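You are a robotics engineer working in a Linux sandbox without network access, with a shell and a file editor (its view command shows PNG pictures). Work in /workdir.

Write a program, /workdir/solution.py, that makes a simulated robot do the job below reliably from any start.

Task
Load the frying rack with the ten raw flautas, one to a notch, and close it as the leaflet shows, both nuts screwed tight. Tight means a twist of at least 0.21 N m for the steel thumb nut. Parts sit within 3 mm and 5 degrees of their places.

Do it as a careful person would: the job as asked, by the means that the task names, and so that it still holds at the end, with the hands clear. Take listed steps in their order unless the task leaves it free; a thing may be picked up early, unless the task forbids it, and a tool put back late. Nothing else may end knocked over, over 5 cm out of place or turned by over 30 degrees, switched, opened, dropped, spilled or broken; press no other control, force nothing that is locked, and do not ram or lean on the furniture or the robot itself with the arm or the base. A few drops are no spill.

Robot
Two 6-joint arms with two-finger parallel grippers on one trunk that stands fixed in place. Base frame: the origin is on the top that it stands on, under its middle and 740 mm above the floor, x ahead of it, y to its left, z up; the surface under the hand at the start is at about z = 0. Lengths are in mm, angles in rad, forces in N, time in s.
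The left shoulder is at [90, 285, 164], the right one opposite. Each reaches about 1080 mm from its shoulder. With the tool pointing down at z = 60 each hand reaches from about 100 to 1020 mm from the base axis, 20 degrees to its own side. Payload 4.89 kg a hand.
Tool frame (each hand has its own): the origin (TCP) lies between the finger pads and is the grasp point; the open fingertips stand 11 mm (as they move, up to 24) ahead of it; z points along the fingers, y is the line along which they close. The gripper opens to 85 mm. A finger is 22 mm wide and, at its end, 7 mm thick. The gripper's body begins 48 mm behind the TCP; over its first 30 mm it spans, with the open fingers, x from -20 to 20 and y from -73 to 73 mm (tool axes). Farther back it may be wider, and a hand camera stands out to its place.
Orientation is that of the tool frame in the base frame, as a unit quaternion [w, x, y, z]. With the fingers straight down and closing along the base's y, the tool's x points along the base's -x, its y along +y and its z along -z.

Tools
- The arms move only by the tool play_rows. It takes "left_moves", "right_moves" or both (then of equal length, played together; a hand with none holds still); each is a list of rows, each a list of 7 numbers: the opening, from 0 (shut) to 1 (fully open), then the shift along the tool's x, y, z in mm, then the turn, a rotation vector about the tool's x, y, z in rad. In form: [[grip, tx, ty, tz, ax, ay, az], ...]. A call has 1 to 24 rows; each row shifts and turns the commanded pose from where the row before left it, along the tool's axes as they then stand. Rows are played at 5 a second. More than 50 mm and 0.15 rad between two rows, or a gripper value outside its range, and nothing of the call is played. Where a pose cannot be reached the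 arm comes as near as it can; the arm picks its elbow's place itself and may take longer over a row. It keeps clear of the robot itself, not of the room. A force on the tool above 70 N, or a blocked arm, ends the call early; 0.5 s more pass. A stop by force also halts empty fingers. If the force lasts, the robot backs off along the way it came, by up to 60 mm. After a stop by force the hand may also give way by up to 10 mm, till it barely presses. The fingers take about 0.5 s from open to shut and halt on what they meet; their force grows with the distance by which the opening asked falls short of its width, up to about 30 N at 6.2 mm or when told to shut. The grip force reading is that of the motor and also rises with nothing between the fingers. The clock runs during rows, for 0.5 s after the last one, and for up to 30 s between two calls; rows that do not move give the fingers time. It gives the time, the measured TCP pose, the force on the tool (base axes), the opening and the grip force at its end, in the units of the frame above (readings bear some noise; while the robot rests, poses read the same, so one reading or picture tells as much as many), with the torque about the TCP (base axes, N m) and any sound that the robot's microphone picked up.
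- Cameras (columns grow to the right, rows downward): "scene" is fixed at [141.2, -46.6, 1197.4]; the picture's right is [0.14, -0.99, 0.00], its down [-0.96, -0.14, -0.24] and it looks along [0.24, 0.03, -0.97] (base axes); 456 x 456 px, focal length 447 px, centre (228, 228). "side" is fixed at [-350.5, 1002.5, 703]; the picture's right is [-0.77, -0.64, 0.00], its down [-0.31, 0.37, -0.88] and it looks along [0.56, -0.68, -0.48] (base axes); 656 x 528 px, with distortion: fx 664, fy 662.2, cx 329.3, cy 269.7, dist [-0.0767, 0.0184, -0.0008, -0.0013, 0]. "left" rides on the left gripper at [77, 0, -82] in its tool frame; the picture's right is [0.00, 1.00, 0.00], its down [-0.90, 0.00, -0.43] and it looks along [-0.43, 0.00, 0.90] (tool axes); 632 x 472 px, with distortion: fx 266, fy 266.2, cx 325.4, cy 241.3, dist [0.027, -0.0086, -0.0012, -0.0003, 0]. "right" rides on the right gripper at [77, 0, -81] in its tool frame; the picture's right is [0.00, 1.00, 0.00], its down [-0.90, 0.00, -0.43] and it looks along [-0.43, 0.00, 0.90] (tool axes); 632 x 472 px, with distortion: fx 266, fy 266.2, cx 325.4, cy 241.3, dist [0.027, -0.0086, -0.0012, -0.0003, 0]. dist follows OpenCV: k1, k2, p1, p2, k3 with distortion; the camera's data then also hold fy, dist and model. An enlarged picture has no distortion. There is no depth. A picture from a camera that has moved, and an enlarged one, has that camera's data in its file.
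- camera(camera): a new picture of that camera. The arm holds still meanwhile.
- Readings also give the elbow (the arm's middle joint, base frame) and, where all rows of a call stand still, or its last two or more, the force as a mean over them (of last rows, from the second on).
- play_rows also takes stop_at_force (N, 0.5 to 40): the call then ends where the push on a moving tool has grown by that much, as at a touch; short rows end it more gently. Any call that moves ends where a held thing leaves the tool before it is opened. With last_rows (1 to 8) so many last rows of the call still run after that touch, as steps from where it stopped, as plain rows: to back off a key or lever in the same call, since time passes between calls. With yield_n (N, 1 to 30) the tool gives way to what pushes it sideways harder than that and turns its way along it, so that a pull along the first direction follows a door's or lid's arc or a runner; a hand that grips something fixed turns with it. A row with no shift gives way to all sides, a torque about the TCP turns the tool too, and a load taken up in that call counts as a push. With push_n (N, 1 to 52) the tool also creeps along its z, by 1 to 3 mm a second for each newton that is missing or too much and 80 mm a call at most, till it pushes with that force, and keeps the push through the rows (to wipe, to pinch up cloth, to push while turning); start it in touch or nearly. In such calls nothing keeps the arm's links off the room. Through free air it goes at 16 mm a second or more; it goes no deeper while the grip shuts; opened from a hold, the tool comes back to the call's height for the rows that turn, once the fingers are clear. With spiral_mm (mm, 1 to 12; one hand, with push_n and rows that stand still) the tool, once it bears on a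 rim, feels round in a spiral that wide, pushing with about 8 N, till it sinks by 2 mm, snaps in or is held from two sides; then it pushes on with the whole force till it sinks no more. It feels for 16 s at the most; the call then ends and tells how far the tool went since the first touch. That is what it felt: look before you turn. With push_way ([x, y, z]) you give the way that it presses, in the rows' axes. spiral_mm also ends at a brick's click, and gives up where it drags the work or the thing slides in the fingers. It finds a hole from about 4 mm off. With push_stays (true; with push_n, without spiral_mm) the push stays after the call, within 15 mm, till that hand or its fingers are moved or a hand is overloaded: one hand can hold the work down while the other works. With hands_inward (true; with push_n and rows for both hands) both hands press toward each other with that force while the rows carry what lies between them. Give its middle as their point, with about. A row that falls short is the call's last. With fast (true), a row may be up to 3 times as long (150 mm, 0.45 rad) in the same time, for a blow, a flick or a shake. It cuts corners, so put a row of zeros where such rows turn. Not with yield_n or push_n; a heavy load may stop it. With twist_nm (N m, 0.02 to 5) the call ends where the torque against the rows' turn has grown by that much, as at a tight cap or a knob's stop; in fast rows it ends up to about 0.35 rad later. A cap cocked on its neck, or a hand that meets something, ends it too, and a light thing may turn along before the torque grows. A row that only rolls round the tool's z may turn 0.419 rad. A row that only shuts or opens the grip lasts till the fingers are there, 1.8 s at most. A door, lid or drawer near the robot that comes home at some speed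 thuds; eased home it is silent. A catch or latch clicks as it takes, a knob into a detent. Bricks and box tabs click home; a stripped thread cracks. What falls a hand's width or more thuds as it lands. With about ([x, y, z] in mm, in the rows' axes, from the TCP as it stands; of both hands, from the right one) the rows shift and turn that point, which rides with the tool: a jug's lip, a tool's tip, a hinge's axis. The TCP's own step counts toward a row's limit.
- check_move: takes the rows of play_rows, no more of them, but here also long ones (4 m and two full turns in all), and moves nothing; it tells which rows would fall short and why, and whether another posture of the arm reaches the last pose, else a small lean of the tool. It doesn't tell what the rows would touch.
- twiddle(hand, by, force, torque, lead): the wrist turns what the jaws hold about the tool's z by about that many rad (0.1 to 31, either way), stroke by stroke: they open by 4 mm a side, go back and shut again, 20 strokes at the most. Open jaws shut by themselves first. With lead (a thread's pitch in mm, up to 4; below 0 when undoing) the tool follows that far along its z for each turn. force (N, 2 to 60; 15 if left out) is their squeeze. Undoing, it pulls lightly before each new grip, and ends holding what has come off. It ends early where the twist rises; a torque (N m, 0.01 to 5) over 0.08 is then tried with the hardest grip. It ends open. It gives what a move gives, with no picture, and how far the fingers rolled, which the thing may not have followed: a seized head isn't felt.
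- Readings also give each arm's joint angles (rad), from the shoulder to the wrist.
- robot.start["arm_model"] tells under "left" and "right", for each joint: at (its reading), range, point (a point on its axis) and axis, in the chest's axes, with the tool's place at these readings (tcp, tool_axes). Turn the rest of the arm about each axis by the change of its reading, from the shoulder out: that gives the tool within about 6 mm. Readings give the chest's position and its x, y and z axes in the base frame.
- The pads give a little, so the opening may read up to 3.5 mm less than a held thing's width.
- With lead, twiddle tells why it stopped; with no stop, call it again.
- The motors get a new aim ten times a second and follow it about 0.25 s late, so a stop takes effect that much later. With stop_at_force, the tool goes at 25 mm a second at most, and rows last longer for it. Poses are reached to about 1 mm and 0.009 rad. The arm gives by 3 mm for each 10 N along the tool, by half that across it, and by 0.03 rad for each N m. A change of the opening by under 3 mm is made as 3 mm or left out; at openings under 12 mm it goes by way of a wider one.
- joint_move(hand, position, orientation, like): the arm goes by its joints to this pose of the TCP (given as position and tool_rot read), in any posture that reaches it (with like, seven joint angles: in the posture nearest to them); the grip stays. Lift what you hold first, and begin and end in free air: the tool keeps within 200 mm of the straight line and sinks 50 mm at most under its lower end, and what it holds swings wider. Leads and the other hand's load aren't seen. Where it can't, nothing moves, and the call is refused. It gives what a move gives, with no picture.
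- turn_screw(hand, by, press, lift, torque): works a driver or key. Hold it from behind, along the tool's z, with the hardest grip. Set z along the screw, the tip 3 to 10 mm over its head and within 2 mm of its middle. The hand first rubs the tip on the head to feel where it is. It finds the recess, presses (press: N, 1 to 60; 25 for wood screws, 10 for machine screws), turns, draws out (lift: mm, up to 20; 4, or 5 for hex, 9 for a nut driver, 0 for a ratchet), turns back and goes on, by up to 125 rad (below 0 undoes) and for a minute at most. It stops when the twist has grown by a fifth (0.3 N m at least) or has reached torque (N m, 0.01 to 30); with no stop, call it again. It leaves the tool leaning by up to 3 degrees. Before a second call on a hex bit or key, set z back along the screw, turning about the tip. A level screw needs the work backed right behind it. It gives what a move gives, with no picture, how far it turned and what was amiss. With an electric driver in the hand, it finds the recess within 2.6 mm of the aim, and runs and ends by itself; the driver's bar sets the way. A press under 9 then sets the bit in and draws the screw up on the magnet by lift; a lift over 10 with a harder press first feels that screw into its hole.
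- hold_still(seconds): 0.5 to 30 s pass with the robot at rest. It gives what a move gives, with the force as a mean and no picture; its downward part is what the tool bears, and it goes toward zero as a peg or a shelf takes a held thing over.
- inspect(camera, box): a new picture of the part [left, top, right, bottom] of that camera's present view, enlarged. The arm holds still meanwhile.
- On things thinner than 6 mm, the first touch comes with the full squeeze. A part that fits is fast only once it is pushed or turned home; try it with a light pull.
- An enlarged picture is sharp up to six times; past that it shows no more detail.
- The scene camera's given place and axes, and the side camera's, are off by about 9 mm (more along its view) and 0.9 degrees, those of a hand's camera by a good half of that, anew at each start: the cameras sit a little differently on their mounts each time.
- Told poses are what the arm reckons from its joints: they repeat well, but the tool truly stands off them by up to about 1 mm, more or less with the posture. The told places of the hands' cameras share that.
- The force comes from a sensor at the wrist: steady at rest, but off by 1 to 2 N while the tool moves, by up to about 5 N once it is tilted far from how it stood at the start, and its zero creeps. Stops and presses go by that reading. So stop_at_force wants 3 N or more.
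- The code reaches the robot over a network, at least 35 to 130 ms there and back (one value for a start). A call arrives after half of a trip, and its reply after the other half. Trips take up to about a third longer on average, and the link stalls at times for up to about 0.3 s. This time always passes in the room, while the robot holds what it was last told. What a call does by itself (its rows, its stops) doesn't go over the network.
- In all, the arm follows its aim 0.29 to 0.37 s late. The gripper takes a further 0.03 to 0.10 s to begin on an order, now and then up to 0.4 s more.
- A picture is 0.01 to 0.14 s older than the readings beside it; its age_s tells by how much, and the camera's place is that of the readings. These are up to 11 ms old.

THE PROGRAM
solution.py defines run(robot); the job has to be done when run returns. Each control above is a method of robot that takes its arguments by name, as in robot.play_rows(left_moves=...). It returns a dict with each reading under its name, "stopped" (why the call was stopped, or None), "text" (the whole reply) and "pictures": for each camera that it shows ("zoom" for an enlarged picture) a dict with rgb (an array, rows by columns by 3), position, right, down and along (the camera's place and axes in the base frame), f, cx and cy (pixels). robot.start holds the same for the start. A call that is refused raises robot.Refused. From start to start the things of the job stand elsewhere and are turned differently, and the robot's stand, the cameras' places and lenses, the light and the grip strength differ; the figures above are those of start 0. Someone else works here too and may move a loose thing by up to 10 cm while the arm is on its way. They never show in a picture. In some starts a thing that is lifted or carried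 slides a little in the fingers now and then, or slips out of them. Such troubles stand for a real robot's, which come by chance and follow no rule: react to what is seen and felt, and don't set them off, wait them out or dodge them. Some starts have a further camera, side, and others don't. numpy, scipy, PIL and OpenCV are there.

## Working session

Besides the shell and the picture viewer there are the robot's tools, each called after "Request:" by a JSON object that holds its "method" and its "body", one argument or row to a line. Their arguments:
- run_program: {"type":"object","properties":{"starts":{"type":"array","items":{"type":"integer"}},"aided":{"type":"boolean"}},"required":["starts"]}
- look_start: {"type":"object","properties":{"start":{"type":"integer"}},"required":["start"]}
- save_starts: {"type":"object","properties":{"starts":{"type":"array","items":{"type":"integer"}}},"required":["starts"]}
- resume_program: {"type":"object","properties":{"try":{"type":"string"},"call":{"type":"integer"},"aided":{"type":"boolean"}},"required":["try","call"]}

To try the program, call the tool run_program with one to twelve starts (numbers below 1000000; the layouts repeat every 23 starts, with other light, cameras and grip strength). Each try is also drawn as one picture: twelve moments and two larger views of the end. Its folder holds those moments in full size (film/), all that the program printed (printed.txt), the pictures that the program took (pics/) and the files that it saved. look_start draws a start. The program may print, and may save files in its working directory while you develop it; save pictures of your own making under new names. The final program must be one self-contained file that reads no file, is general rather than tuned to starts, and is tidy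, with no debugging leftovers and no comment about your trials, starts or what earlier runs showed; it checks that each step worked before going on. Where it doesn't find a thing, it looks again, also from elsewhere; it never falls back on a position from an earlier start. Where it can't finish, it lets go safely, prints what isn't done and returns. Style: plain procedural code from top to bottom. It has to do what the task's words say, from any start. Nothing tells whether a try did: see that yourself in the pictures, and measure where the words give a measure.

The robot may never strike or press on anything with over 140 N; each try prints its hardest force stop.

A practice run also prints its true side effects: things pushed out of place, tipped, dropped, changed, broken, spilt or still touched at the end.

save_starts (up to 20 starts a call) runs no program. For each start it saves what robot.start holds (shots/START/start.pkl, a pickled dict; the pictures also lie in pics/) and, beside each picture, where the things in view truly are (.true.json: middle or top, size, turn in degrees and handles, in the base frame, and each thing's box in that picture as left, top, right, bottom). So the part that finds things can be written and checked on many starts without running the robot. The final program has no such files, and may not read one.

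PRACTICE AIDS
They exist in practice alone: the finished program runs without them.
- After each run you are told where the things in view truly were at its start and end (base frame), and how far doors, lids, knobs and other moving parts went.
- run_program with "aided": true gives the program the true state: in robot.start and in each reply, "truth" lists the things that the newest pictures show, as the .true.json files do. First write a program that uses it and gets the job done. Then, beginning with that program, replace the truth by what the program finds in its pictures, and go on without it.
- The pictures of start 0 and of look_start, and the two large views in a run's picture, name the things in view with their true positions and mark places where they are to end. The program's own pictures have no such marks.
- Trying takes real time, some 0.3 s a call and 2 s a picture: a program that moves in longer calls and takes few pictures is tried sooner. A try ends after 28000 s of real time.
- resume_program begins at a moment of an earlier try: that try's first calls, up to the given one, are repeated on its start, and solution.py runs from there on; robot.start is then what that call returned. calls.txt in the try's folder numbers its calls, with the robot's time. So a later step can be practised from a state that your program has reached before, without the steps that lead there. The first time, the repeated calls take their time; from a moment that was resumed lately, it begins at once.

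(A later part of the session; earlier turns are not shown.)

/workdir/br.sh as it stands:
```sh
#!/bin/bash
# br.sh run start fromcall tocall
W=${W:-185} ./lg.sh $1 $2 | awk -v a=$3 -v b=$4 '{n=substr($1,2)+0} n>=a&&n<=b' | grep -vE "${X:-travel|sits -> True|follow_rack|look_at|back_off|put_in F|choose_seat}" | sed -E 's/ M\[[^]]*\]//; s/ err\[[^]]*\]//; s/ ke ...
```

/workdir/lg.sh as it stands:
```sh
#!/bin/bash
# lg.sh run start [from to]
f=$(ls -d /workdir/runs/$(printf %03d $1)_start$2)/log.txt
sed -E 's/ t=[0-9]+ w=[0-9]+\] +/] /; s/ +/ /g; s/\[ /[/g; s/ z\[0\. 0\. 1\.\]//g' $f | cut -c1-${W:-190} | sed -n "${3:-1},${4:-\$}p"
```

```bash
cd /workdir && cat src/e_find.py
```

```text
# ---------------------------------------------------------------- finding things
COUNT = {"base": 1, "tray": 1, "board": 1, "grid": 1, "tier": 1, "handle": 1, "spacer": 4, "nut": 2, "flauta": 10}
LEAST_LIKENESS = {"base": 0.5, "tray": 0.5, "board": 0.5, "grid": 0.55, "tier": 0.55, "handle": 0.5, "spacer": 0.6,
                  "nut": 0.55, "flauta": 0.58}
LEVELS = {"grid": (20, 0, 45), "tier": (20, 0, 45), "handle": (8, 0, 30), "spacer": (0, 55),
          "nut": (0, 70), "flauta": (8, 45)}  # on which parts are looked for; after the first, those of fallen ones
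TILT = {"grid": 0.1, "tier": 0.1, "handle": 0.12, "spacer": 0.45, "nut": 0.45, "flauta": 0.25}  # usual in a fallen part
SMALL, PLATES = ("spacer", "nut"), ("grid", "tier", "handle")
FIRST_LOOK = {"flauta": (360, 290), **dict.fromkeys(PLATES, (380, -330)), **dict.fromkeys(SMALL, (190, -330))}
DRILL = [(340, 0, 0.25, 0), (270, 1.4, 0.25, 0.35), (330, 1.4, 0.55, -0.3), (270, 0, -0.1, 0), (330, -1.4, 0.55, 0.3),
         (270, -1.4, 0.1, -0.35), (260, 0, 0.5, 0), (300, 0.7, 0.3, 0), (300, -0.7, 0.3, 0)]


def parts_of(*kinds):
    return [part for part in S["parts"] if part["kind"] in kinds]


def loose(*kinds):
    return [part for part in parts_of(*kinds) if "seat" not in part and part is not S["held"]]


def missing(kind):
    return COUNT[kind] - len(parts_of(kind))


def least_likeness(kind):
    """How well a part has to show; less is asked after each search for its kind that has found none."""
    return LEAST_LIKENESS[kind] - 0.06 * S["not found"].count(kind)


def forget(part):
    S["parts"] = [other for other in S["parts"] if other is not part]
    S["last seen"][part["kind"]] = place_of(part)[:2]
    S["to seek"].add(part["kind"])


def move_rack(frame):
    S["rack"]["frame"] = flat(*frame[:3, 3], heading(frame))
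    for part in S["parts"]:
        if "seat" in part:
            part["frame"] = S["rack"]["frame"] @ part["seat"]


def viewing(target, away, yaw, pitch, aside=0.0):
    """The tool frame at which the camera has a point so far away, above the fingers in its picture."""
    T = pointing([0, 0, 0], yaw, pitch)
    camera = camera_frame(T)
    return shift(*target - away * camera[:3, :3] @ unit(np.array([aside, -0.2, 1.0])) - camera[:3, 3]) @ T


def go_if_clear(goal):
    if clearance(goal, S["opening"][S["hand"]], obstacles(), loaded=True) > 25 and reachable(goal):
        travel(goal)
        return True
    return False


def look_at(target, away, margin, twist=0.0):
    """A picture of a point, from above or as nearly so as the arm allows; None if it allows none."""
    if not S["held"] and target[1] * SIDE[S["hand"]] > 170:
        use("left" if target[1] > 0 else "right")
    outward = np.arctan2(*(target - shoulder())[1::-1])
    for yaw, pitch in itertools.product((0, 0.7, -0.7), (0.25, 0.45, 0.65, 0.05)):
        if go_if_clear(viewing(target, away, outward + twist + yaw, pitch + 0.3 * abs(twist))):
            return shoot(target, margin)
    return None


def look_for(kind, target, away, margin, twist):
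    """A picture of a point in which a new part may be; one of metal is easily mistaken for bits of the others."""
    picture = look_at(target, away, margin, twist)
    if picture and kind != "flauta":
        picture["known"] = [part for part in parts_of("base", "flauta", *PLATES) if (kind in SMALL or "homes" in S)
                            and in_view(picture, project(picture, part_skin(part))).any()]
    return picture


def rests(kind, fallen):
    """The ways in which a part may rest on the level z = 0, as groups of frames."""
    def turned(frame, n, span=np.pi):
        return [turn(z=angle) @ frame for angle in np.arange(n) * span / n]

    if kind == "spacer":
        return [[shift(z=15)], turned(shift(z=10.5) @ ALONG_X, 15)]
    if kind == "nut":
        return [[shift(z=14)], [shift(z=6) @ turn(x=np.pi)], turned(shift(z=13.5) @ ALONG_X, 24, 2 * np.pi),
                turned(shift(z=14.7) @ turn(y=1.035), 24, 2 * np.pi)]
    if kind == "flauta":
        return [turned(shift(z=11.5), 60)]
    toppled = shift(z=12.7) @ turn(x=1.618) if kind == "handle" else shift(z=10) @ turn(x=0.33)
    return [turned(np.eye(4), 90)] + ([turned(toppled, 180, 2 * np.pi)] if fallen else [])


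def fitted(part, pictures, slack, others):
    """A part fitted to pictures, at about the tilt that it has."""
    kind = part["kind"]
    tilt = 0.1 * TILT[kind] if part.get("askew") else 0.02 if kind == "flauta" else 0
    yaw = 0.1 if kind in SMALL else 0.05 if kind == "flauta" else 0.02
    return fit(part, pictures, [slack, slack, slack, tilt, tilt, yaw], others=others)


def fitted_askew(part, pictures, slack):
    """A part that may have fallen, fitted to pictures from many tilts. It counts as level unless a tilt suits them
    clearly better. The grid's rods look alike, so it is also tried a rod further each way."""
    def tilted(start, angle):
        frame = nudged(start, shift(*start[:3, 3]), [0, 0, 0, tilt * np.cos(angle), tilt * np.sin(angle), 0])
        slacks = [slack, slack, slack, tilt / 2, tilt / 2, tilt / 3]
        return fit(dict(part, frame=frame, askew=True), pictures, slacks, others=others)

    tilt, others = TILT[part["kind"]], covers(part["kind"])
    level = shift(*place_of(part)) @ part["rest"]
    starts = [level @ shift(x) for x in ((0, -ROD_PITCH, ROD_PITCH) if part["kind"] == "grid" else (0,))]
    found = [fitted(dict(part, frame=start, askew=False), pictures, slack, others) for start in starts]
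    found += [tilted(start, angle) for start in starts for angle in np.arange(6) * np.pi / 3]
    return max(found, key=lambda part: part["likeness"] - 0.07 * part["askew"])


def covers(kind):
    """The solids that may hide a new part of a kind."""
    kinds = ("base",) + (("handle",) if kind in PLATES else PLATES) + (("flauta",) if kind == "board" else ())
    return solids_of(part for part in S["parts"] if "seat" in part or part["kind"] in kinds and part["kind"] != kind)


def refit(part, pictures, slack):
    """Corrects the place of a part by new pictures. Gives whether they show it. The arm's shadow may dim it, so less
    is asked of it each time that it has had to be sought anew."""
    found = fitted(part, pictures, slack, solids_but(part))
    least = least_likeness(part["kind"]) - (0.2 if part["kind"] in SMALL else 0.08) - 0.07 * S["searches"]
    if found["likeness"] < max(least, 0.28):
        return False
    part.update(found)
    return True


def propped(part, eye):
    """The part slid along its line of sight to where it shows and rests on the table or on known things; None if it
    is one of those."""
    def near(solids):
        return [solid for solid in solids if distance(solid, frames[:, :3, 3]).min() < norm(points).max()]

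    def free(i):
        return shows[i] and gap(apply(frames[i], points), solids, 0.0) > -1.9

    kind, ray, points = part["kind"], eye - place_of(part), kind_skin(part["kind"])
    rises = np.arange(8 if kind == "flauta" and missing("board") else 0, 101, 2) - part_skin(part)[:, 2].min()
    frames = np.array([shift(*ray * rise / ray[2]) @ part["frame"] for rise in rises])
    cores = np.array([apply(frame, points[::4] / 2) for frame in frames])
    for peer in near(solids_of(parts_of(*SMALL) if kind in SMALL else parts_of(kind))):
        if np.mean(distance(peer, cores) < 0, 1).max() > 0.5:
            return None
    shows, solids = ~hidden(frames[:, :3, 3] + 11 * unit(ray), eye, solids_but()), near(solids_but())
    i = next(filter(free, range(abs(rises).argmin(), len(rises))), None)
    while i and free(i - 1):
        i -= 1
    return None if i is None else dict(part, frame=frames[i])


def candidates(picture, kind, spot, level, fallen=False):
    """The parts of a kind that a picture may show on about a level, the likeliest first."""
    reach, count, keep = (62, 5, 16) if kind in SMALL else (72, 10, 40) if kind == "flauta" else (200, 6, 12)
    tiles = [spot + [x, y, level] for x, y in itertools.product(2 * reach * np.arange(-2, 3), repeat=2)]
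    tiles = [tile for tile in tiles if in_view(picture, project(picture, tile), -40)] if reach < 100 else [tiles[12]]
    sought = dict(kind=kind, shape=rack_shape(False, True)) if kind == "base" else dict(kind=kind)
    rough = [part for tile in tiles for group in rests(kind, fallen)
             for part in sweep(picture, [dict(sought, frame=shift(*tile) @ T) for T in group], reach, count)]
    rough = (part for part in likeliest_first(rough) if in_view(picture, project(picture, place_of(part)), 20)
             and distance(BACK_WALL, place_of(part)) > -3)
    if reach < 100:
        rough = filter(None, (propped(part, place_of(picture)) for part in rough if coloured(picture, part, []) > 0.4))
    found = [fitted(part, [picture], 1.5 if kind in SMALL else 4, [] if kind == "base" else covers(kind))
             for part in itertools.islice(rough, keep)]
    return likeliest_first(dict(part, rest=shift(*-place_of(part)) @ part["frame"]) for part in found
                           if part["likeness"] > least_likeness(kind) - 0.3)


def likeliest_first(parts):
    return sorted(parts, key=lambda part: -part["likeness"])


def among(part, others):
    """Whether one of the others is of a part's kind and in its place."""
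    return any(other["kind"] == part["kind"] and norm(place_of(other) - place_of(part)) < 12 for other in others)


def is_sure(part):
    return part["likeness"] > least_likeness(part["kind"])


def has_room(part):
    """Whether a part can be where it seems to be. It may have pushed its neighbours aside a little."""
    fixed = [TABLE] + solids_of(other for other in S["parts"] if "seat" in other or other is S["rack"])
    if gap(part_skin(part), fixed) < -7 or distance(BACK_WALL, place_of(part)) < -3:
        return False
    if part["kind"] in PLATES:
        return all(norm(place_of(part) - place_of(other)) > 40 for other in loose(*PLATES))
    return gap(part_skin(part), solids_but()) > -10 and not among(part, S["parts"])


def shows_whole(picture, part):
    points = part_skin(part)
    return (in_view(picture, project(picture, points)) & ~hidden(points, place_of(picture), picture["hands"])).all()


def second_thoughts(part, picture, view):
    """What a part in a picture may be, given a new view: it may lie elsewhere along the line of sight, and a spacer or
    nut may rest in another way."""
    kind, place = part["kind"], place_of(part)
    ray = unit(place_of(picture) - place)
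    if kind not in SMALL:
        slid = [dict(part, frame=shift(*ray * step) @ part["frame"]) for step in range(-39, 100, 3)]
        best = max(slid, key=lambda guess: likeness(view, dict(guess, play=2.0), covers(kind)))
        return [part] if among(best, [part]) else [part, best]
    others = [other for rise in (0, 30) for other in candidates(view, kind, place * [1, 1, 0], place[2] - 14 + rise)]
    return [part] + likeliest_first(other for other in others if norm(np.cross(place_of(other) - place, ray)) < 25)[:2]


def examined(part, picture):
    """A part that a picture may show, as two views agree on it once it has been seen from near; None if no two do."""
    kind, size, views = part["kind"], norm(kind_skin(part["kind"])).max(), [picture]
    for twist in (-0.9, 0.9, 0.0):
        view = look_for(kind, place_of(part), 200 + size, 45 + size, twist)
        if view:
            found = [(fitted_askew(guess, [other, view], 6), other)
                     for guess in second_thoughts(part, picture, view) for other in views]
            best = likeliest_first(dict(seen, likeness=min(likeness(p, seen, covers(kind)) for p in (other, view)))
                                   for seen, other in found)[0]
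            if best["likeness"] > least_likeness(kind) - 0.05:
                return best
            if max(best["likeness"], part["likeness"] - 0.4) < 0.3:
                return None
            views.append(view)
    return None


def note(part, picture, fallen):
    """Adds a part that a picture may show to the known ones, after a closer look if there is any doubt. Gives whether
    it is there."""
    if fallen or part["likeness"] < least_likeness(part["kind"]) + 0.15 or not shows_whole(picture, part):
        part = examined(part, picture)
    if part is None or not has_room(part):
        return False
    S["parts"].append(part)
    return True


def note_all(picture, kinds, spot, n, fallen, mistakes):
    """Notes the missing parts that a picture shows on their n-th level. Of doubtful ones only the likeliest are
    examined, and none that has turned out a mistake before."""
    def is_new(part):
        return missing(part["kind"]) and has_room(part) and not among(part, mistakes)

    found, doubtful = [], []
    for kind in kinds:
        if missing(kind) and n < len(LEVELS[kind]):
            found += candidates(picture, kind, spot, LEVELS[kind][n], fallen)
    for part in likeliest_first(found):
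        if is_new(part) and is_sure(part) and not note(part, picture, fallen):
            mistakes.append(part)
        elif is_new(part) and not among(part, doubtful):
            doubtful.append(part)
    doubtful = [fitted_askew(part, [picture], 3) for part in list(filter(is_new, doubtful))[:5]]
    for part in likeliest_first(doubtful)[:2]:
        if is_new(part) and part["likeness"] > least_likeness(part["kind"]) - 0.12 and not note(part, picture, True):
            mistakes.append(part)


def spots(hint, spacing):
    """Points all over the table, the nearest to a hint first."""
    grid = [hint + spacing * np.array([0.87 * i, j + i % 2 / 2]) for i in range(-4, 5) for j in range(-7, 8)]
    grid = np.unique(np.clip([p for p in grid if 0 < p[0] < 600 and abs(p[1]) < 680], [90, -580], [480, 580]), axis=0)
    return [np.append(p, 0) for p in sorted(grid, key=lambda p: norm(p - hint))]


def search(kinds, wanted, fallen):
    """Looks over the table for parts of these kinds till none of the wanted kinds is missing. It begins where they
    were last seen, unless that has led nowhere. With fallen, they may also lie askew and on top of other things."""
    away, margin, spacing = (400, 150, 230) if kinds[0] in SMALL else (450, 230, 260)
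    hint, mistakes = np.array(FIRST_LOOK[kinds[0]]), {0.0: [], 0.8: []}
    if S["searches"] % 3:
        hint = S["last seen"].get(max(wanted, key=missing), hint)
    for spot, twist in sorted(itertools.product(spots(hint, spacing), mistakes),
                              key=lambda view: norm(view[0][:2] - hint) + (250 if fallen else 500) * view[1]):
        picture = any(map(missing, wanted)) and look_for(kinds[0], spot, away, margin, twist)
        if picture:
            whole = dict(picture, known=())
            for part in loose(*kinds):
                if norm(place_of(part) - spot) < 160 and shows_whole(picture, part):
                    if fitted(part, [whole], 3, solids_but(part))["likeness"] < 0.35:
                        forget(part)
            for n in range(3 if fallen or twist else 1):
                note_all(picture, kinds, spot, n, fallen, mistakes[twist])
    S["to seek"] -= set(wanted)


def find_under(parts, kind):
    """Looks for the tray or board on which these parts lie; the job can be done without it."""
    if parts and missing(kind):
        spot = np.mean([place_of(part) for part in parts], 0) * [1, 1, 0]
        picture = look_at(spot, 450, 230)
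        for part in filter(is_sure, candidates(picture, kind, spot, 0)[:1] if picture else []):
            S["parts"].append(dict(part, frame=flat(*place_of(part)[:2], 0, heading(part["frame"]))))


def find_rack():
    """Looks for the rack, first where it was last seen. There it needn't show well: something may have fallen on it."""
    known = S["rack"]["frame"]
    for twist in (0.0, 0.8):
        for spot in spots(known[:2, 3], 260)[:7]:
            picture = look_at(spot, 460, 245, twist)
            found = picture and candidates(picture, "base", spot, 0)
            if found and (is_sure(found[0]) or found[0]["likeness"] > 0.35 and among(found[0], S["parts"])):
                yaw = heading(known) + wrap(heading(found[0]["frame"]) - heading(known), np.pi)
                move_rack(flat(*place_of(found[0])[:2], 0, yaw))
                S["rack is"] = "just found"
                return
    raise GiveUp("the rack isn't to be found")


def rack_shape(dots, plates):
    """The rack with all that is in it. Its dots, which a load shades, and the plates' edges are looked for as told."""
    load = [dict(solid, seen=solid["seen"] and plates and part["kind"] != "flauta") for part in S["parts"]
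            if "seat" in part for solid in solids_of([dict(part, frame=part["seat"])])]
    return [solid if dots or not load else dict(solid, holes=[]) for solid in SHAPES["base"]] + load


def follow_rack(picture, slack, by_posts):
    """Corrects the place of the rack by a picture; by_posts leaves out the plates, which have play on them. A slack
    under 1 mm means that the rack was seen there a moment ago."""
    def fit_rack(rack, slack, plates):
        rack = dict(rack, shape=rack_shape(True, plates))
        return fit(rack, [picture], [slack, slack, 0.25, 0, 0, slack / 150], others=others)

    others = solids_of(part for part in S["parts"] if "seat" not in part and part is not S["rack"])
    known = flat(*place_of(S["rack"])[:2], S["floor"][S["hand"]], heading(S["rack"]["frame"]))
    found = fit_rack(dict(S["rack"], frame=known), slack, True)
    least = 0.35 if S["rack is"] == "just found" or slack < 1 else 0.5
    if likeness(picture, dict(found, shape=rack_shape(False, True), play=1.0), others) < least:
        S["rack is"] = "lost"
        raise Setback("the rack isn't where it was")
    move_rack((fit_rack(found, 0.5, False) if by_posts else found)["frame"])


def calibrate():
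    """Finds how the working hand's camera truly sits, from pictures of the rack from many sides."""
    anchors, sightings = DOTS[[0, 4, 40, 44, 80, 84]], []
    scale = np.array([8, 8, 8, 0.012, 0.012, 0.012])

    def misses(x):
        mount, points = shift(*x[:3]) @ turn(*x[3:6]), apply(flat(*x[6:]), anchors)
        return np.concatenate([0.3 * x[:6] / scale] + [
            (project(dict(picture, frame=picture["tool"] @ CAMERA @ mount), points) - pixels).ravel()
            * pixel_size(picture, points[0]) for picture, pixels in sightings])

    for away, yaw, pitch, aside in DRILL * 3:
        middle = place_of(S["rack"]) + [0, 0, 8]
        outward = np.arctan2(*(middle - shoulder())[1::-1])
        if not go_if_clear(viewing(middle, away, outward / 2 + yaw * SIDE[S["hand"]], pitch, aside * SIDE[S["hand"]])):
            continue
        picture = shoot(middle, 150)
        guesses = [dict(S["rack"], frame=S["rack"]["frame"] @ turn(z=angle)) for angle in (-0.025, 0, 0.025)]
        slack = [3, 3, 5, 0.015, 0.015, 0.02]
        found = likeliest_first(fit(part, [picture], slack) for part in sweep(picture, guesses, 35, 6))[0]
        found = fit(found, [picture], slack)
        if found["likeness"] < 0.6:
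            find_rack()
            continue
        sightings.append((picture, project(picture, apply(found["frame"], anchors))))
        while True:
            best = least_squares(misses, [0] * 6 + [*place_of(found), heading(found["frame"])],
                                 x_scale=[*scale, 8, 8, 8, 0.012])
            if best.fun.std() < 0.45 or len(sightings) == 1:
                break
            sightings.pop(0)
        S["mount"][S["hand"]] = shift(*best.x[:3]) @ turn(*best.x[3:6])
        move_rack(flat(*best.x[6:]))
        S["floor"][S["hand"]] = best.x[8]
        if len(sightings) >= 6:
            return
    raise GiveUp("the %s camera couldn't be calibrated" % S["hand"])
```

View /workdir/runs/042_start224/film.png

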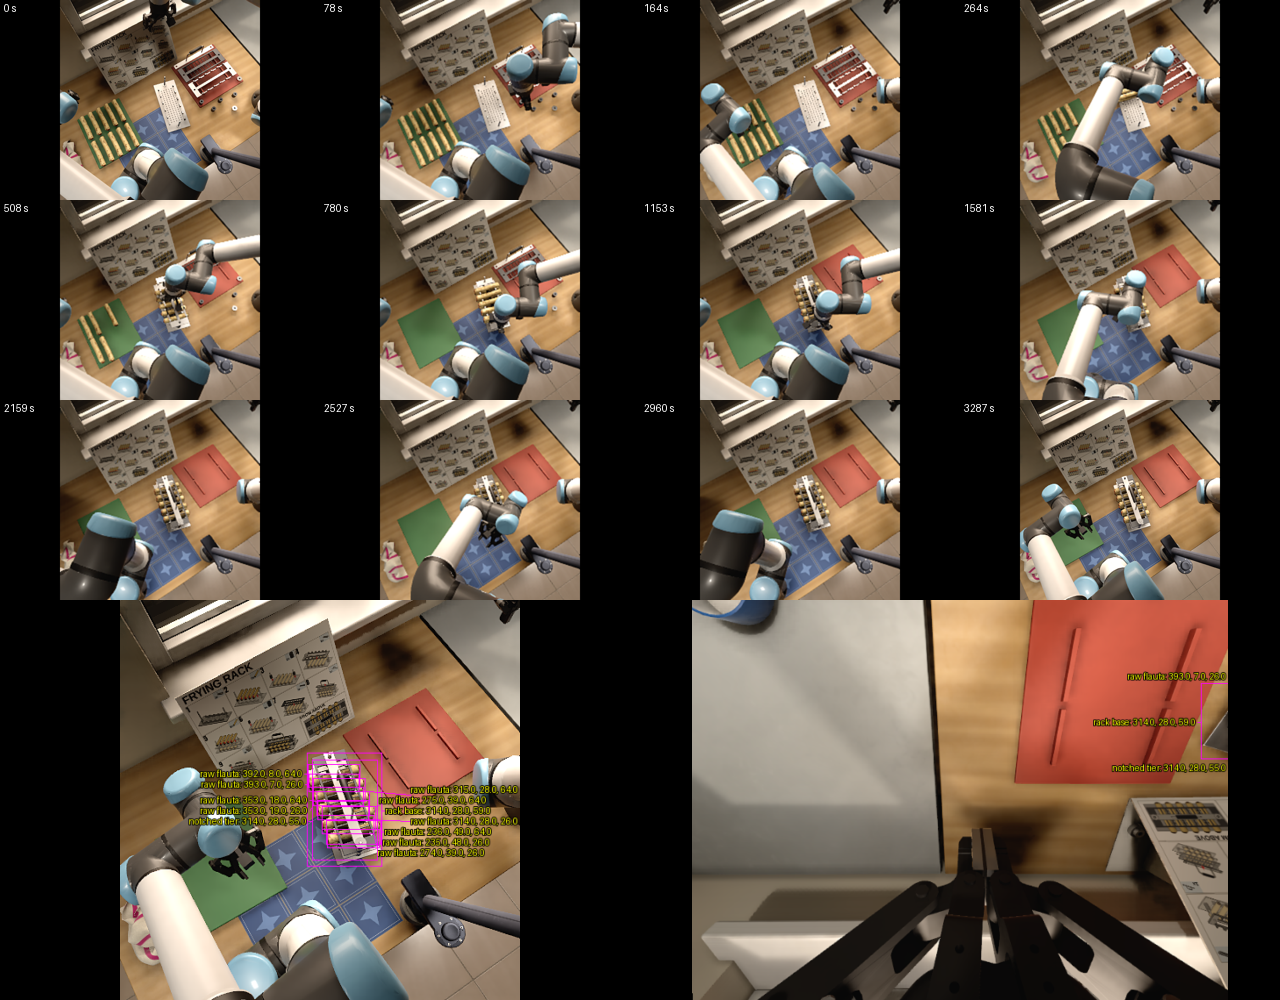

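```bash
cd /workdir && cat show.py | head -40; python3 show.py 42 224 3 127r 128r 129r 130r 131r 132r; ls runs/042_start224/film; grep -n "nut" runs/042_start224/calls.txt | head; W=200 ./br.sh 42 224 720 1200 | grep -vE "candidates" | grep -E "True|raised|forget|refit|====" | head -40
```

```text
"""show.py run start cols n n n...  -> v/s.png with the state AFTER each picture (next picture's state) overlaid; suffix r = raw"""
exec(open('/workdir/dev.py').read())
run,start,cols,*ns=sys.argv[1:]
pics,states=logof(run,start); ims=[]
for n in ns:
    p=pics[int(n.rstrip('r'))]; enter(p)
    if n.endswith('r'): ims.append(overlay(p,[],text=n)); continue
    im=None; parts=[q for q in S['parts'] if in_view(p,project(p,place_of(q)),-150)]
    im=overlay(p,[],text=n)
    for q in parts:
        oth=solids_but(q); pts,w=seen_outline(p,q,oth)
        if len(pts)<3: continue
        ok=abs(match(p,q,pts,w)[1])<1.7*leeway(p,q)
        for uv,o in zip(project(p,pts),ok): cv2.circle(im,tuple(int(round(v)) for v in uv),1,(0,255,0) if o else (255,0,255),-1)
    ims.append(im)
tile(ims,int(cols),'v/s.png')
00_0s.png
01_78s.png
02_164s.png
03_264s.png
04_508s.png
05_780s.png
06_1153s.png
07_1581s.png
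08_2159s.png
09_2527s.png
10_2960s.png
11_3287s.png
[1093] note nut[396.5 571.3 14.6] yaw106.7 z[-0.44 -0.88 -0.19] L0.56 -> True ['nut[400.7 574.6 18.8] yaw-45.2 z[-0.54 -0.83 0.1 ] L0.13', 'nut[400.2 574.1 11.3] yaw30.3 z[-0.26 -0.85 -0.45] L0.24']
[1098] refit -> False [pic230] nut[395.8 570.4 18.6] yaw163.0 z[-0.47 -0.88 0.05] L0.54
[1098] forget nut[395.8 570.4 18.6] yaw163.0 z[-0.47 -0.88 0.05] L0.54
[1100] ==== FILL nut [122. 0. 108.5]
[1180] note nut[394.5 703.7 15.4] yaw98.5 z[-0. -1. -0.09] L0.54 -> True ['nut[393.1 717.6 21.5] yaw-59.8 z[-0.99 -0.04 -0.13] L0.22', 'nut[393.1 717.6 19.8] yaw55.9 z[-0.99 -0.02 -0.15] L0.22']
[1184] refit -> False [pic251] nut[388.7 711.7 11.1] yaw104.8 z[-0.99 -0.01 0.12] L0.56
[1184] forget nut[388.7 711.7 11.1] yaw104.8 z[-0.99 -0.01 0.12] L0.56
[1186] ==== FILL nut [122. 0. 108.5]
```

View /workdir/v/s.png

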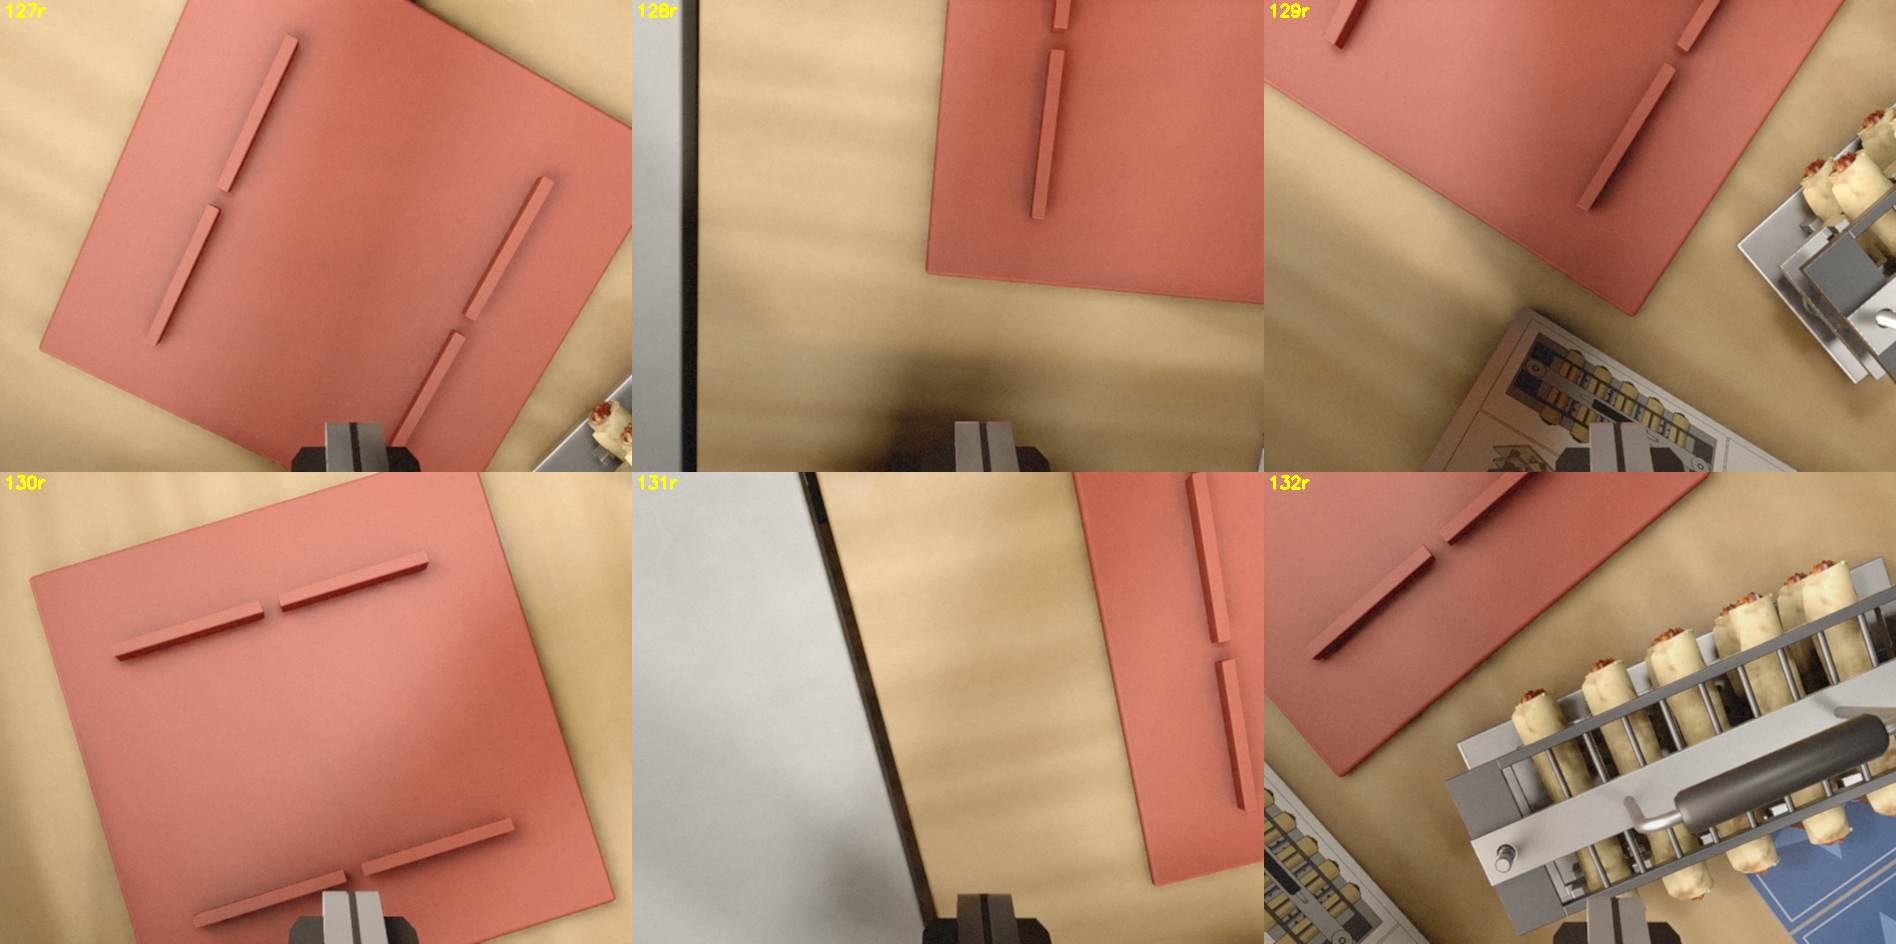

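```bash
cd /workdir && python3 -c "
from PIL import Image
import glob
fs=sorted(glob.glob('runs/042_start224/film/*.png'))
ims=[Image.open(f) for f in fs]
print([i.size for i in ims])
sel=[ims[7],ims[8],ims[10],ims[11]]
W=sel[0].size[0]*2
o=Image.new('RGB',(W*2,W*2))
for k,i in enumerate(sel): o.paste(i.resize((W,W),Image.LANCZOS),((k%2)*W,(k//2)*W))
o.save('v/s2.png')
"; ./lg.sh 42 224 | grep look_at | awk '{n=substr($1,2)+0} n>660 && n<1100' | cut -c1-70 | awk '{print $4,$5,$6,$7,$8}' | paste - - - | head -50
```

```text
[(640, 400), (640, 400), (640, 400), (640, 400), (640, 400), (640, 400), (640, 400), (640, 400), (640, 400), (640, 400), (640, 400), (640, 400)]
pic127 [358.4 -267.5 0. ]	pic128 [480. -382.5 0. ]	pic129 [480. -152.5 0. ]
pic130 [358.4 -267.5 0. ]	pic131 [358.4 -497.5 0. ]	pic132 [358.4 -37.5 0. ]
pic133 [158.3 -382.5 0. ]	pic134 [116.34 -359.86 14.52] 	pic135 [121.68 -332.4 12.44] 
pic136 [36.96 -325.92 13.91] 	pic137 [99.87 -351.87 13.4 ]	pic138 [158.3 -152.5 0. ]
pic139 [480. -580. 0.] 	pic140 [480. 77.5 0. ]	pic141 [480. -382.5 0. ]
pic142 [480. -152.5 0. ]	pic143 [158.3 -580. 0. ]	pic144 [158.3 77.5 0. ]
None [237.32 170.67 14. ]	pic145 [237.32 170.67 14. ]	pic146 [237.32 170.67 14. ]
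None [13.13 171.03 14.16] 	pic147 [13.13 171.03 14.16] 	None [13.13 171.03 14.16] 
pic148 [358.4 -497.5 0. ]	pic149 [358.4 -37.5 0. ]	pic150 [158.3 -382.5 0. ]
pic151 [81.87 -374.78 12.73] 	pic152 [98.17 -397.29 16.41] 	pic153 [158.3 -152.5 0. ]
None [5.38 -25.64 12.66] 	None [5.38 -25.64 12.66] 	None [5.38 -25.64 12.66] 
pic154 [358.4 192.5 0. ]	pic155 [346.62 39.9 81.99] 	pic156 [320.98 184.95 12.86] 
pic157 [320.98 184.95 12.86] 	pic158 [320.98 184.95 12.86] 	pic159 [480. -580. 0.] 
pic160 [480. 77.5 0. ]	pic161 [368.29 -24.99 85.19] 	pic162 [158.3 -580. 0. ]
pic163 [480. 307.5 0. ]	pic164 [330.16 175.7 12.17] 	pic165 [158.3 77.5 0. ]
None [224.92 150.65 14.3 ]	pic166 [224.92 150.65 14.3 ]	None [217.06 128.59 13.92] 
pic167 [217.06 128.59 13.92] 	None [217.06 128.59 13.92] 	pic168 [224.92 182.06 15.75] 
pic169 [224.92 182.06 15.75] 	None [228.51 103.84 95.98] 	pic170 [228.51 103.84 95.98] 
pic171 [158.3 307.5 0. ]	pic172 [199.46 281.95 12.56] 	pic173 [199.46 281.95 12.56] 
pic174 [199.46 281.95 12.56] 	pic175 [221.33 248.64 13.57] 	pic176 [221.33 248.64 13.57] 
pic177 [204.65 380.16 13.27] 	pic178 [204.65 380.16 13.27] 	pic179 [204.65 380.16 13.27] 
pic180 [358.4 192.5 0. ]	pic181 [311.01 75.56 83.83] 	None [424.94 37.43 25.8 ]
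pic182 [424.94 37.43 25.8 ]	pic183 [337.94 72.38 90.11] 	pic184 [358.4 422.5 0. ]
pic185 [324.25 592.53 12.19] 	pic186 [355.06 598.71 15.54] 	pic187 [300.89 597.55 13.9 ]
pic188 [480. 307.5 0. ]	pic189 [158.3 307.5 0. ]	pic190 [224.56 248.41 17.19] 
pic191 [203.43 289.4 16.52] 	pic192 [203.43 289.4 16.52] 	pic193 [203.43 289.4 16.52] 
pic194 [66.57 288.66 17.74] 	pic195 [66.57 288.66 17.74] 	pic196 [237.73 198.51 17.01] 
pic197 [480. 537.5 0. ]	pic198 [421.01 595.68 12.42] 	pic199 [421.01 595.68 12.42] 
pic200 [421.01 595.68 12.42] 	pic201 [378.92 590.02 12.15] 	pic202 [378.92 590.02 12.15] 
pic203 [378.92 590.02 12.15] 	pic204 [370.93 612.27 15.72] 	pic205 [370.93 612.27 15.72] 
pic206 [370.93 612.27 15.72] 	pic207 [408.29 583.58 12.83] 	pic208 [408.29 583.58 12.83] 
pic209 [408.29 583.58 12.83] 	pic210 [158.3 537.5 0. ]	pic211 [304.86 576.04 12.95] 
pic212 [304.86 576.04 12.95] 	pic213 [273.7 616.06 11.71] 	pic214 [273.7 616.06 11.71] 
pic215 [273.7 616.06 11.71] 	pic216 [231.12 574.66 13.96] 	pic217 [231.12 574.66 13.96] 
pic218 [231.12 574.66 13.96] 	pic219 [358.4 580. 0. ]	pic220 [361.2 626.28 14.19] 
pic221 [361.2 626.28 14.19] 	pic222 [361.2 626.28 14.19] 	pic223 [241.12 585.68 14.69] 
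pic224 [241.12 585.68 14.69] 	pic225 [241.12 585.68 14.69] 	pic226 [358.4 422.5 0. ]
pic227 [396.53 571.28 14.61] 	pic228 [396.53 571.28 14.61] 	pic229 [396.53 571.28 14.61] 
```

View /workdir/v/s2.png

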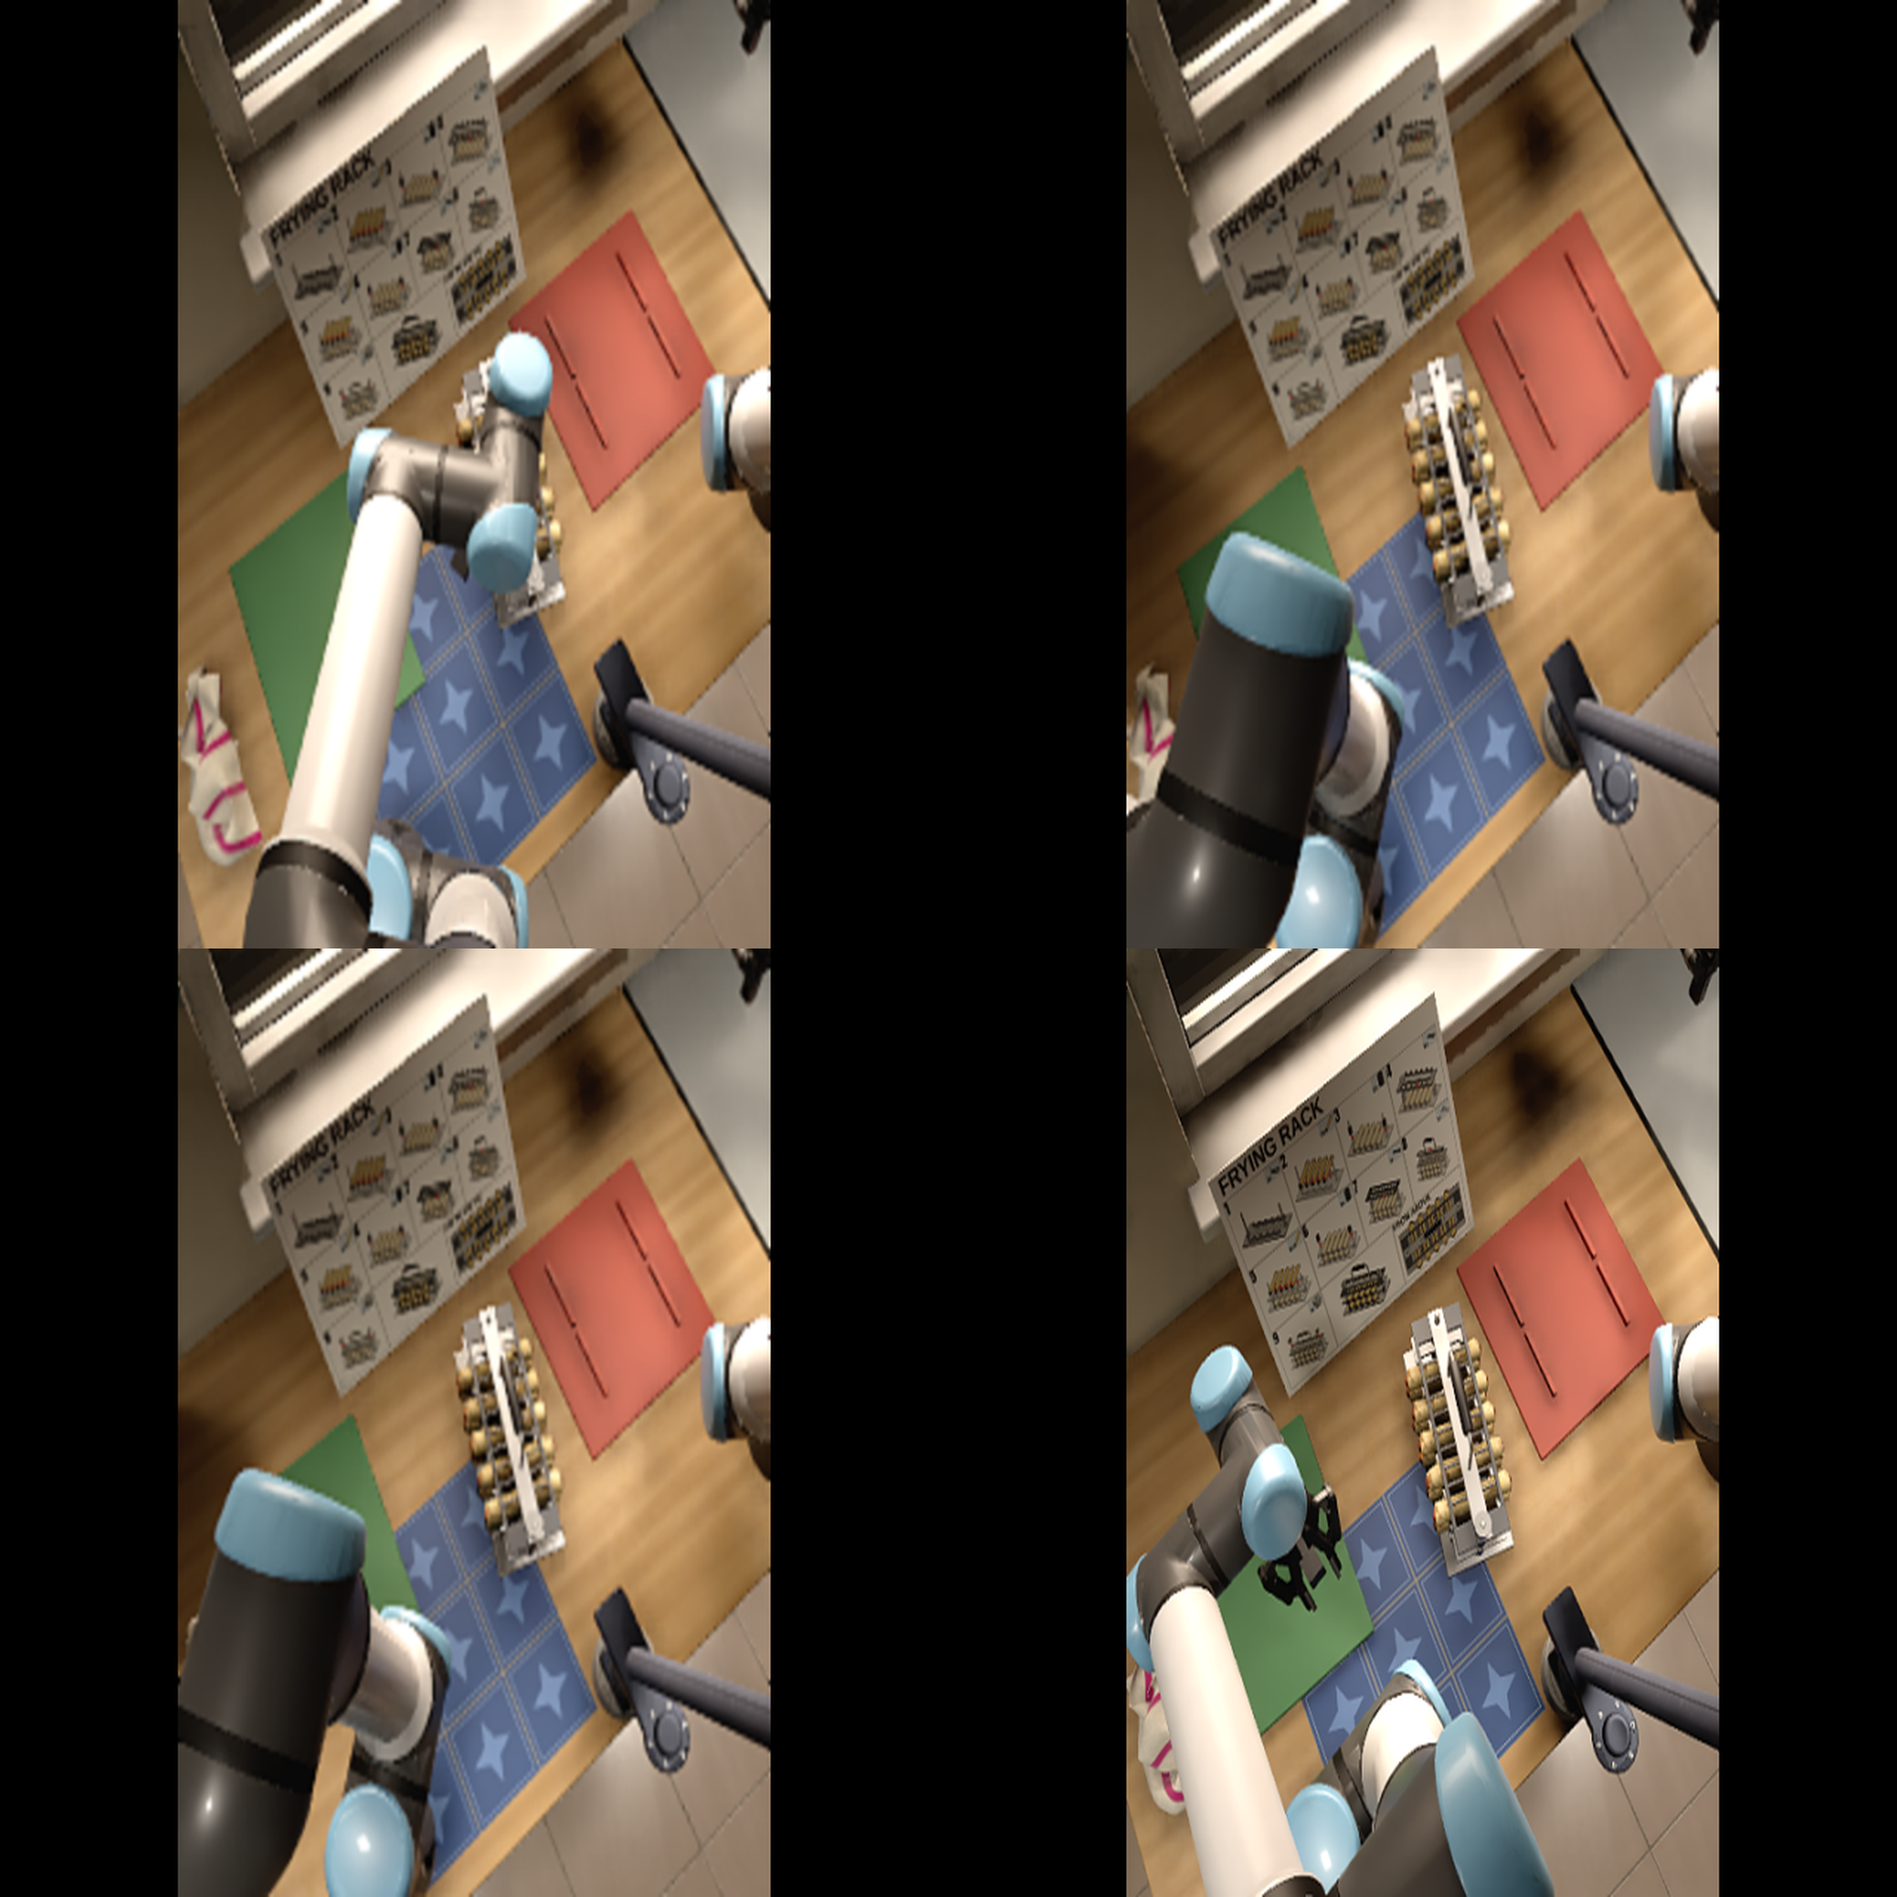

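```bash
cd /workdir && python3 show.py 42 224 3 149r 142r 140r 160r 161r 155r 138r 153r 139r; tail -5 runs/042_start224/calls.txt | cut -c1-200
```

```text
1596 3276.6 s play_rows
1597 3276.7 s inspect
1598 3282.4 s check_move
1599 3282.7 s check_move
1600 3287.1 s play_rows
```

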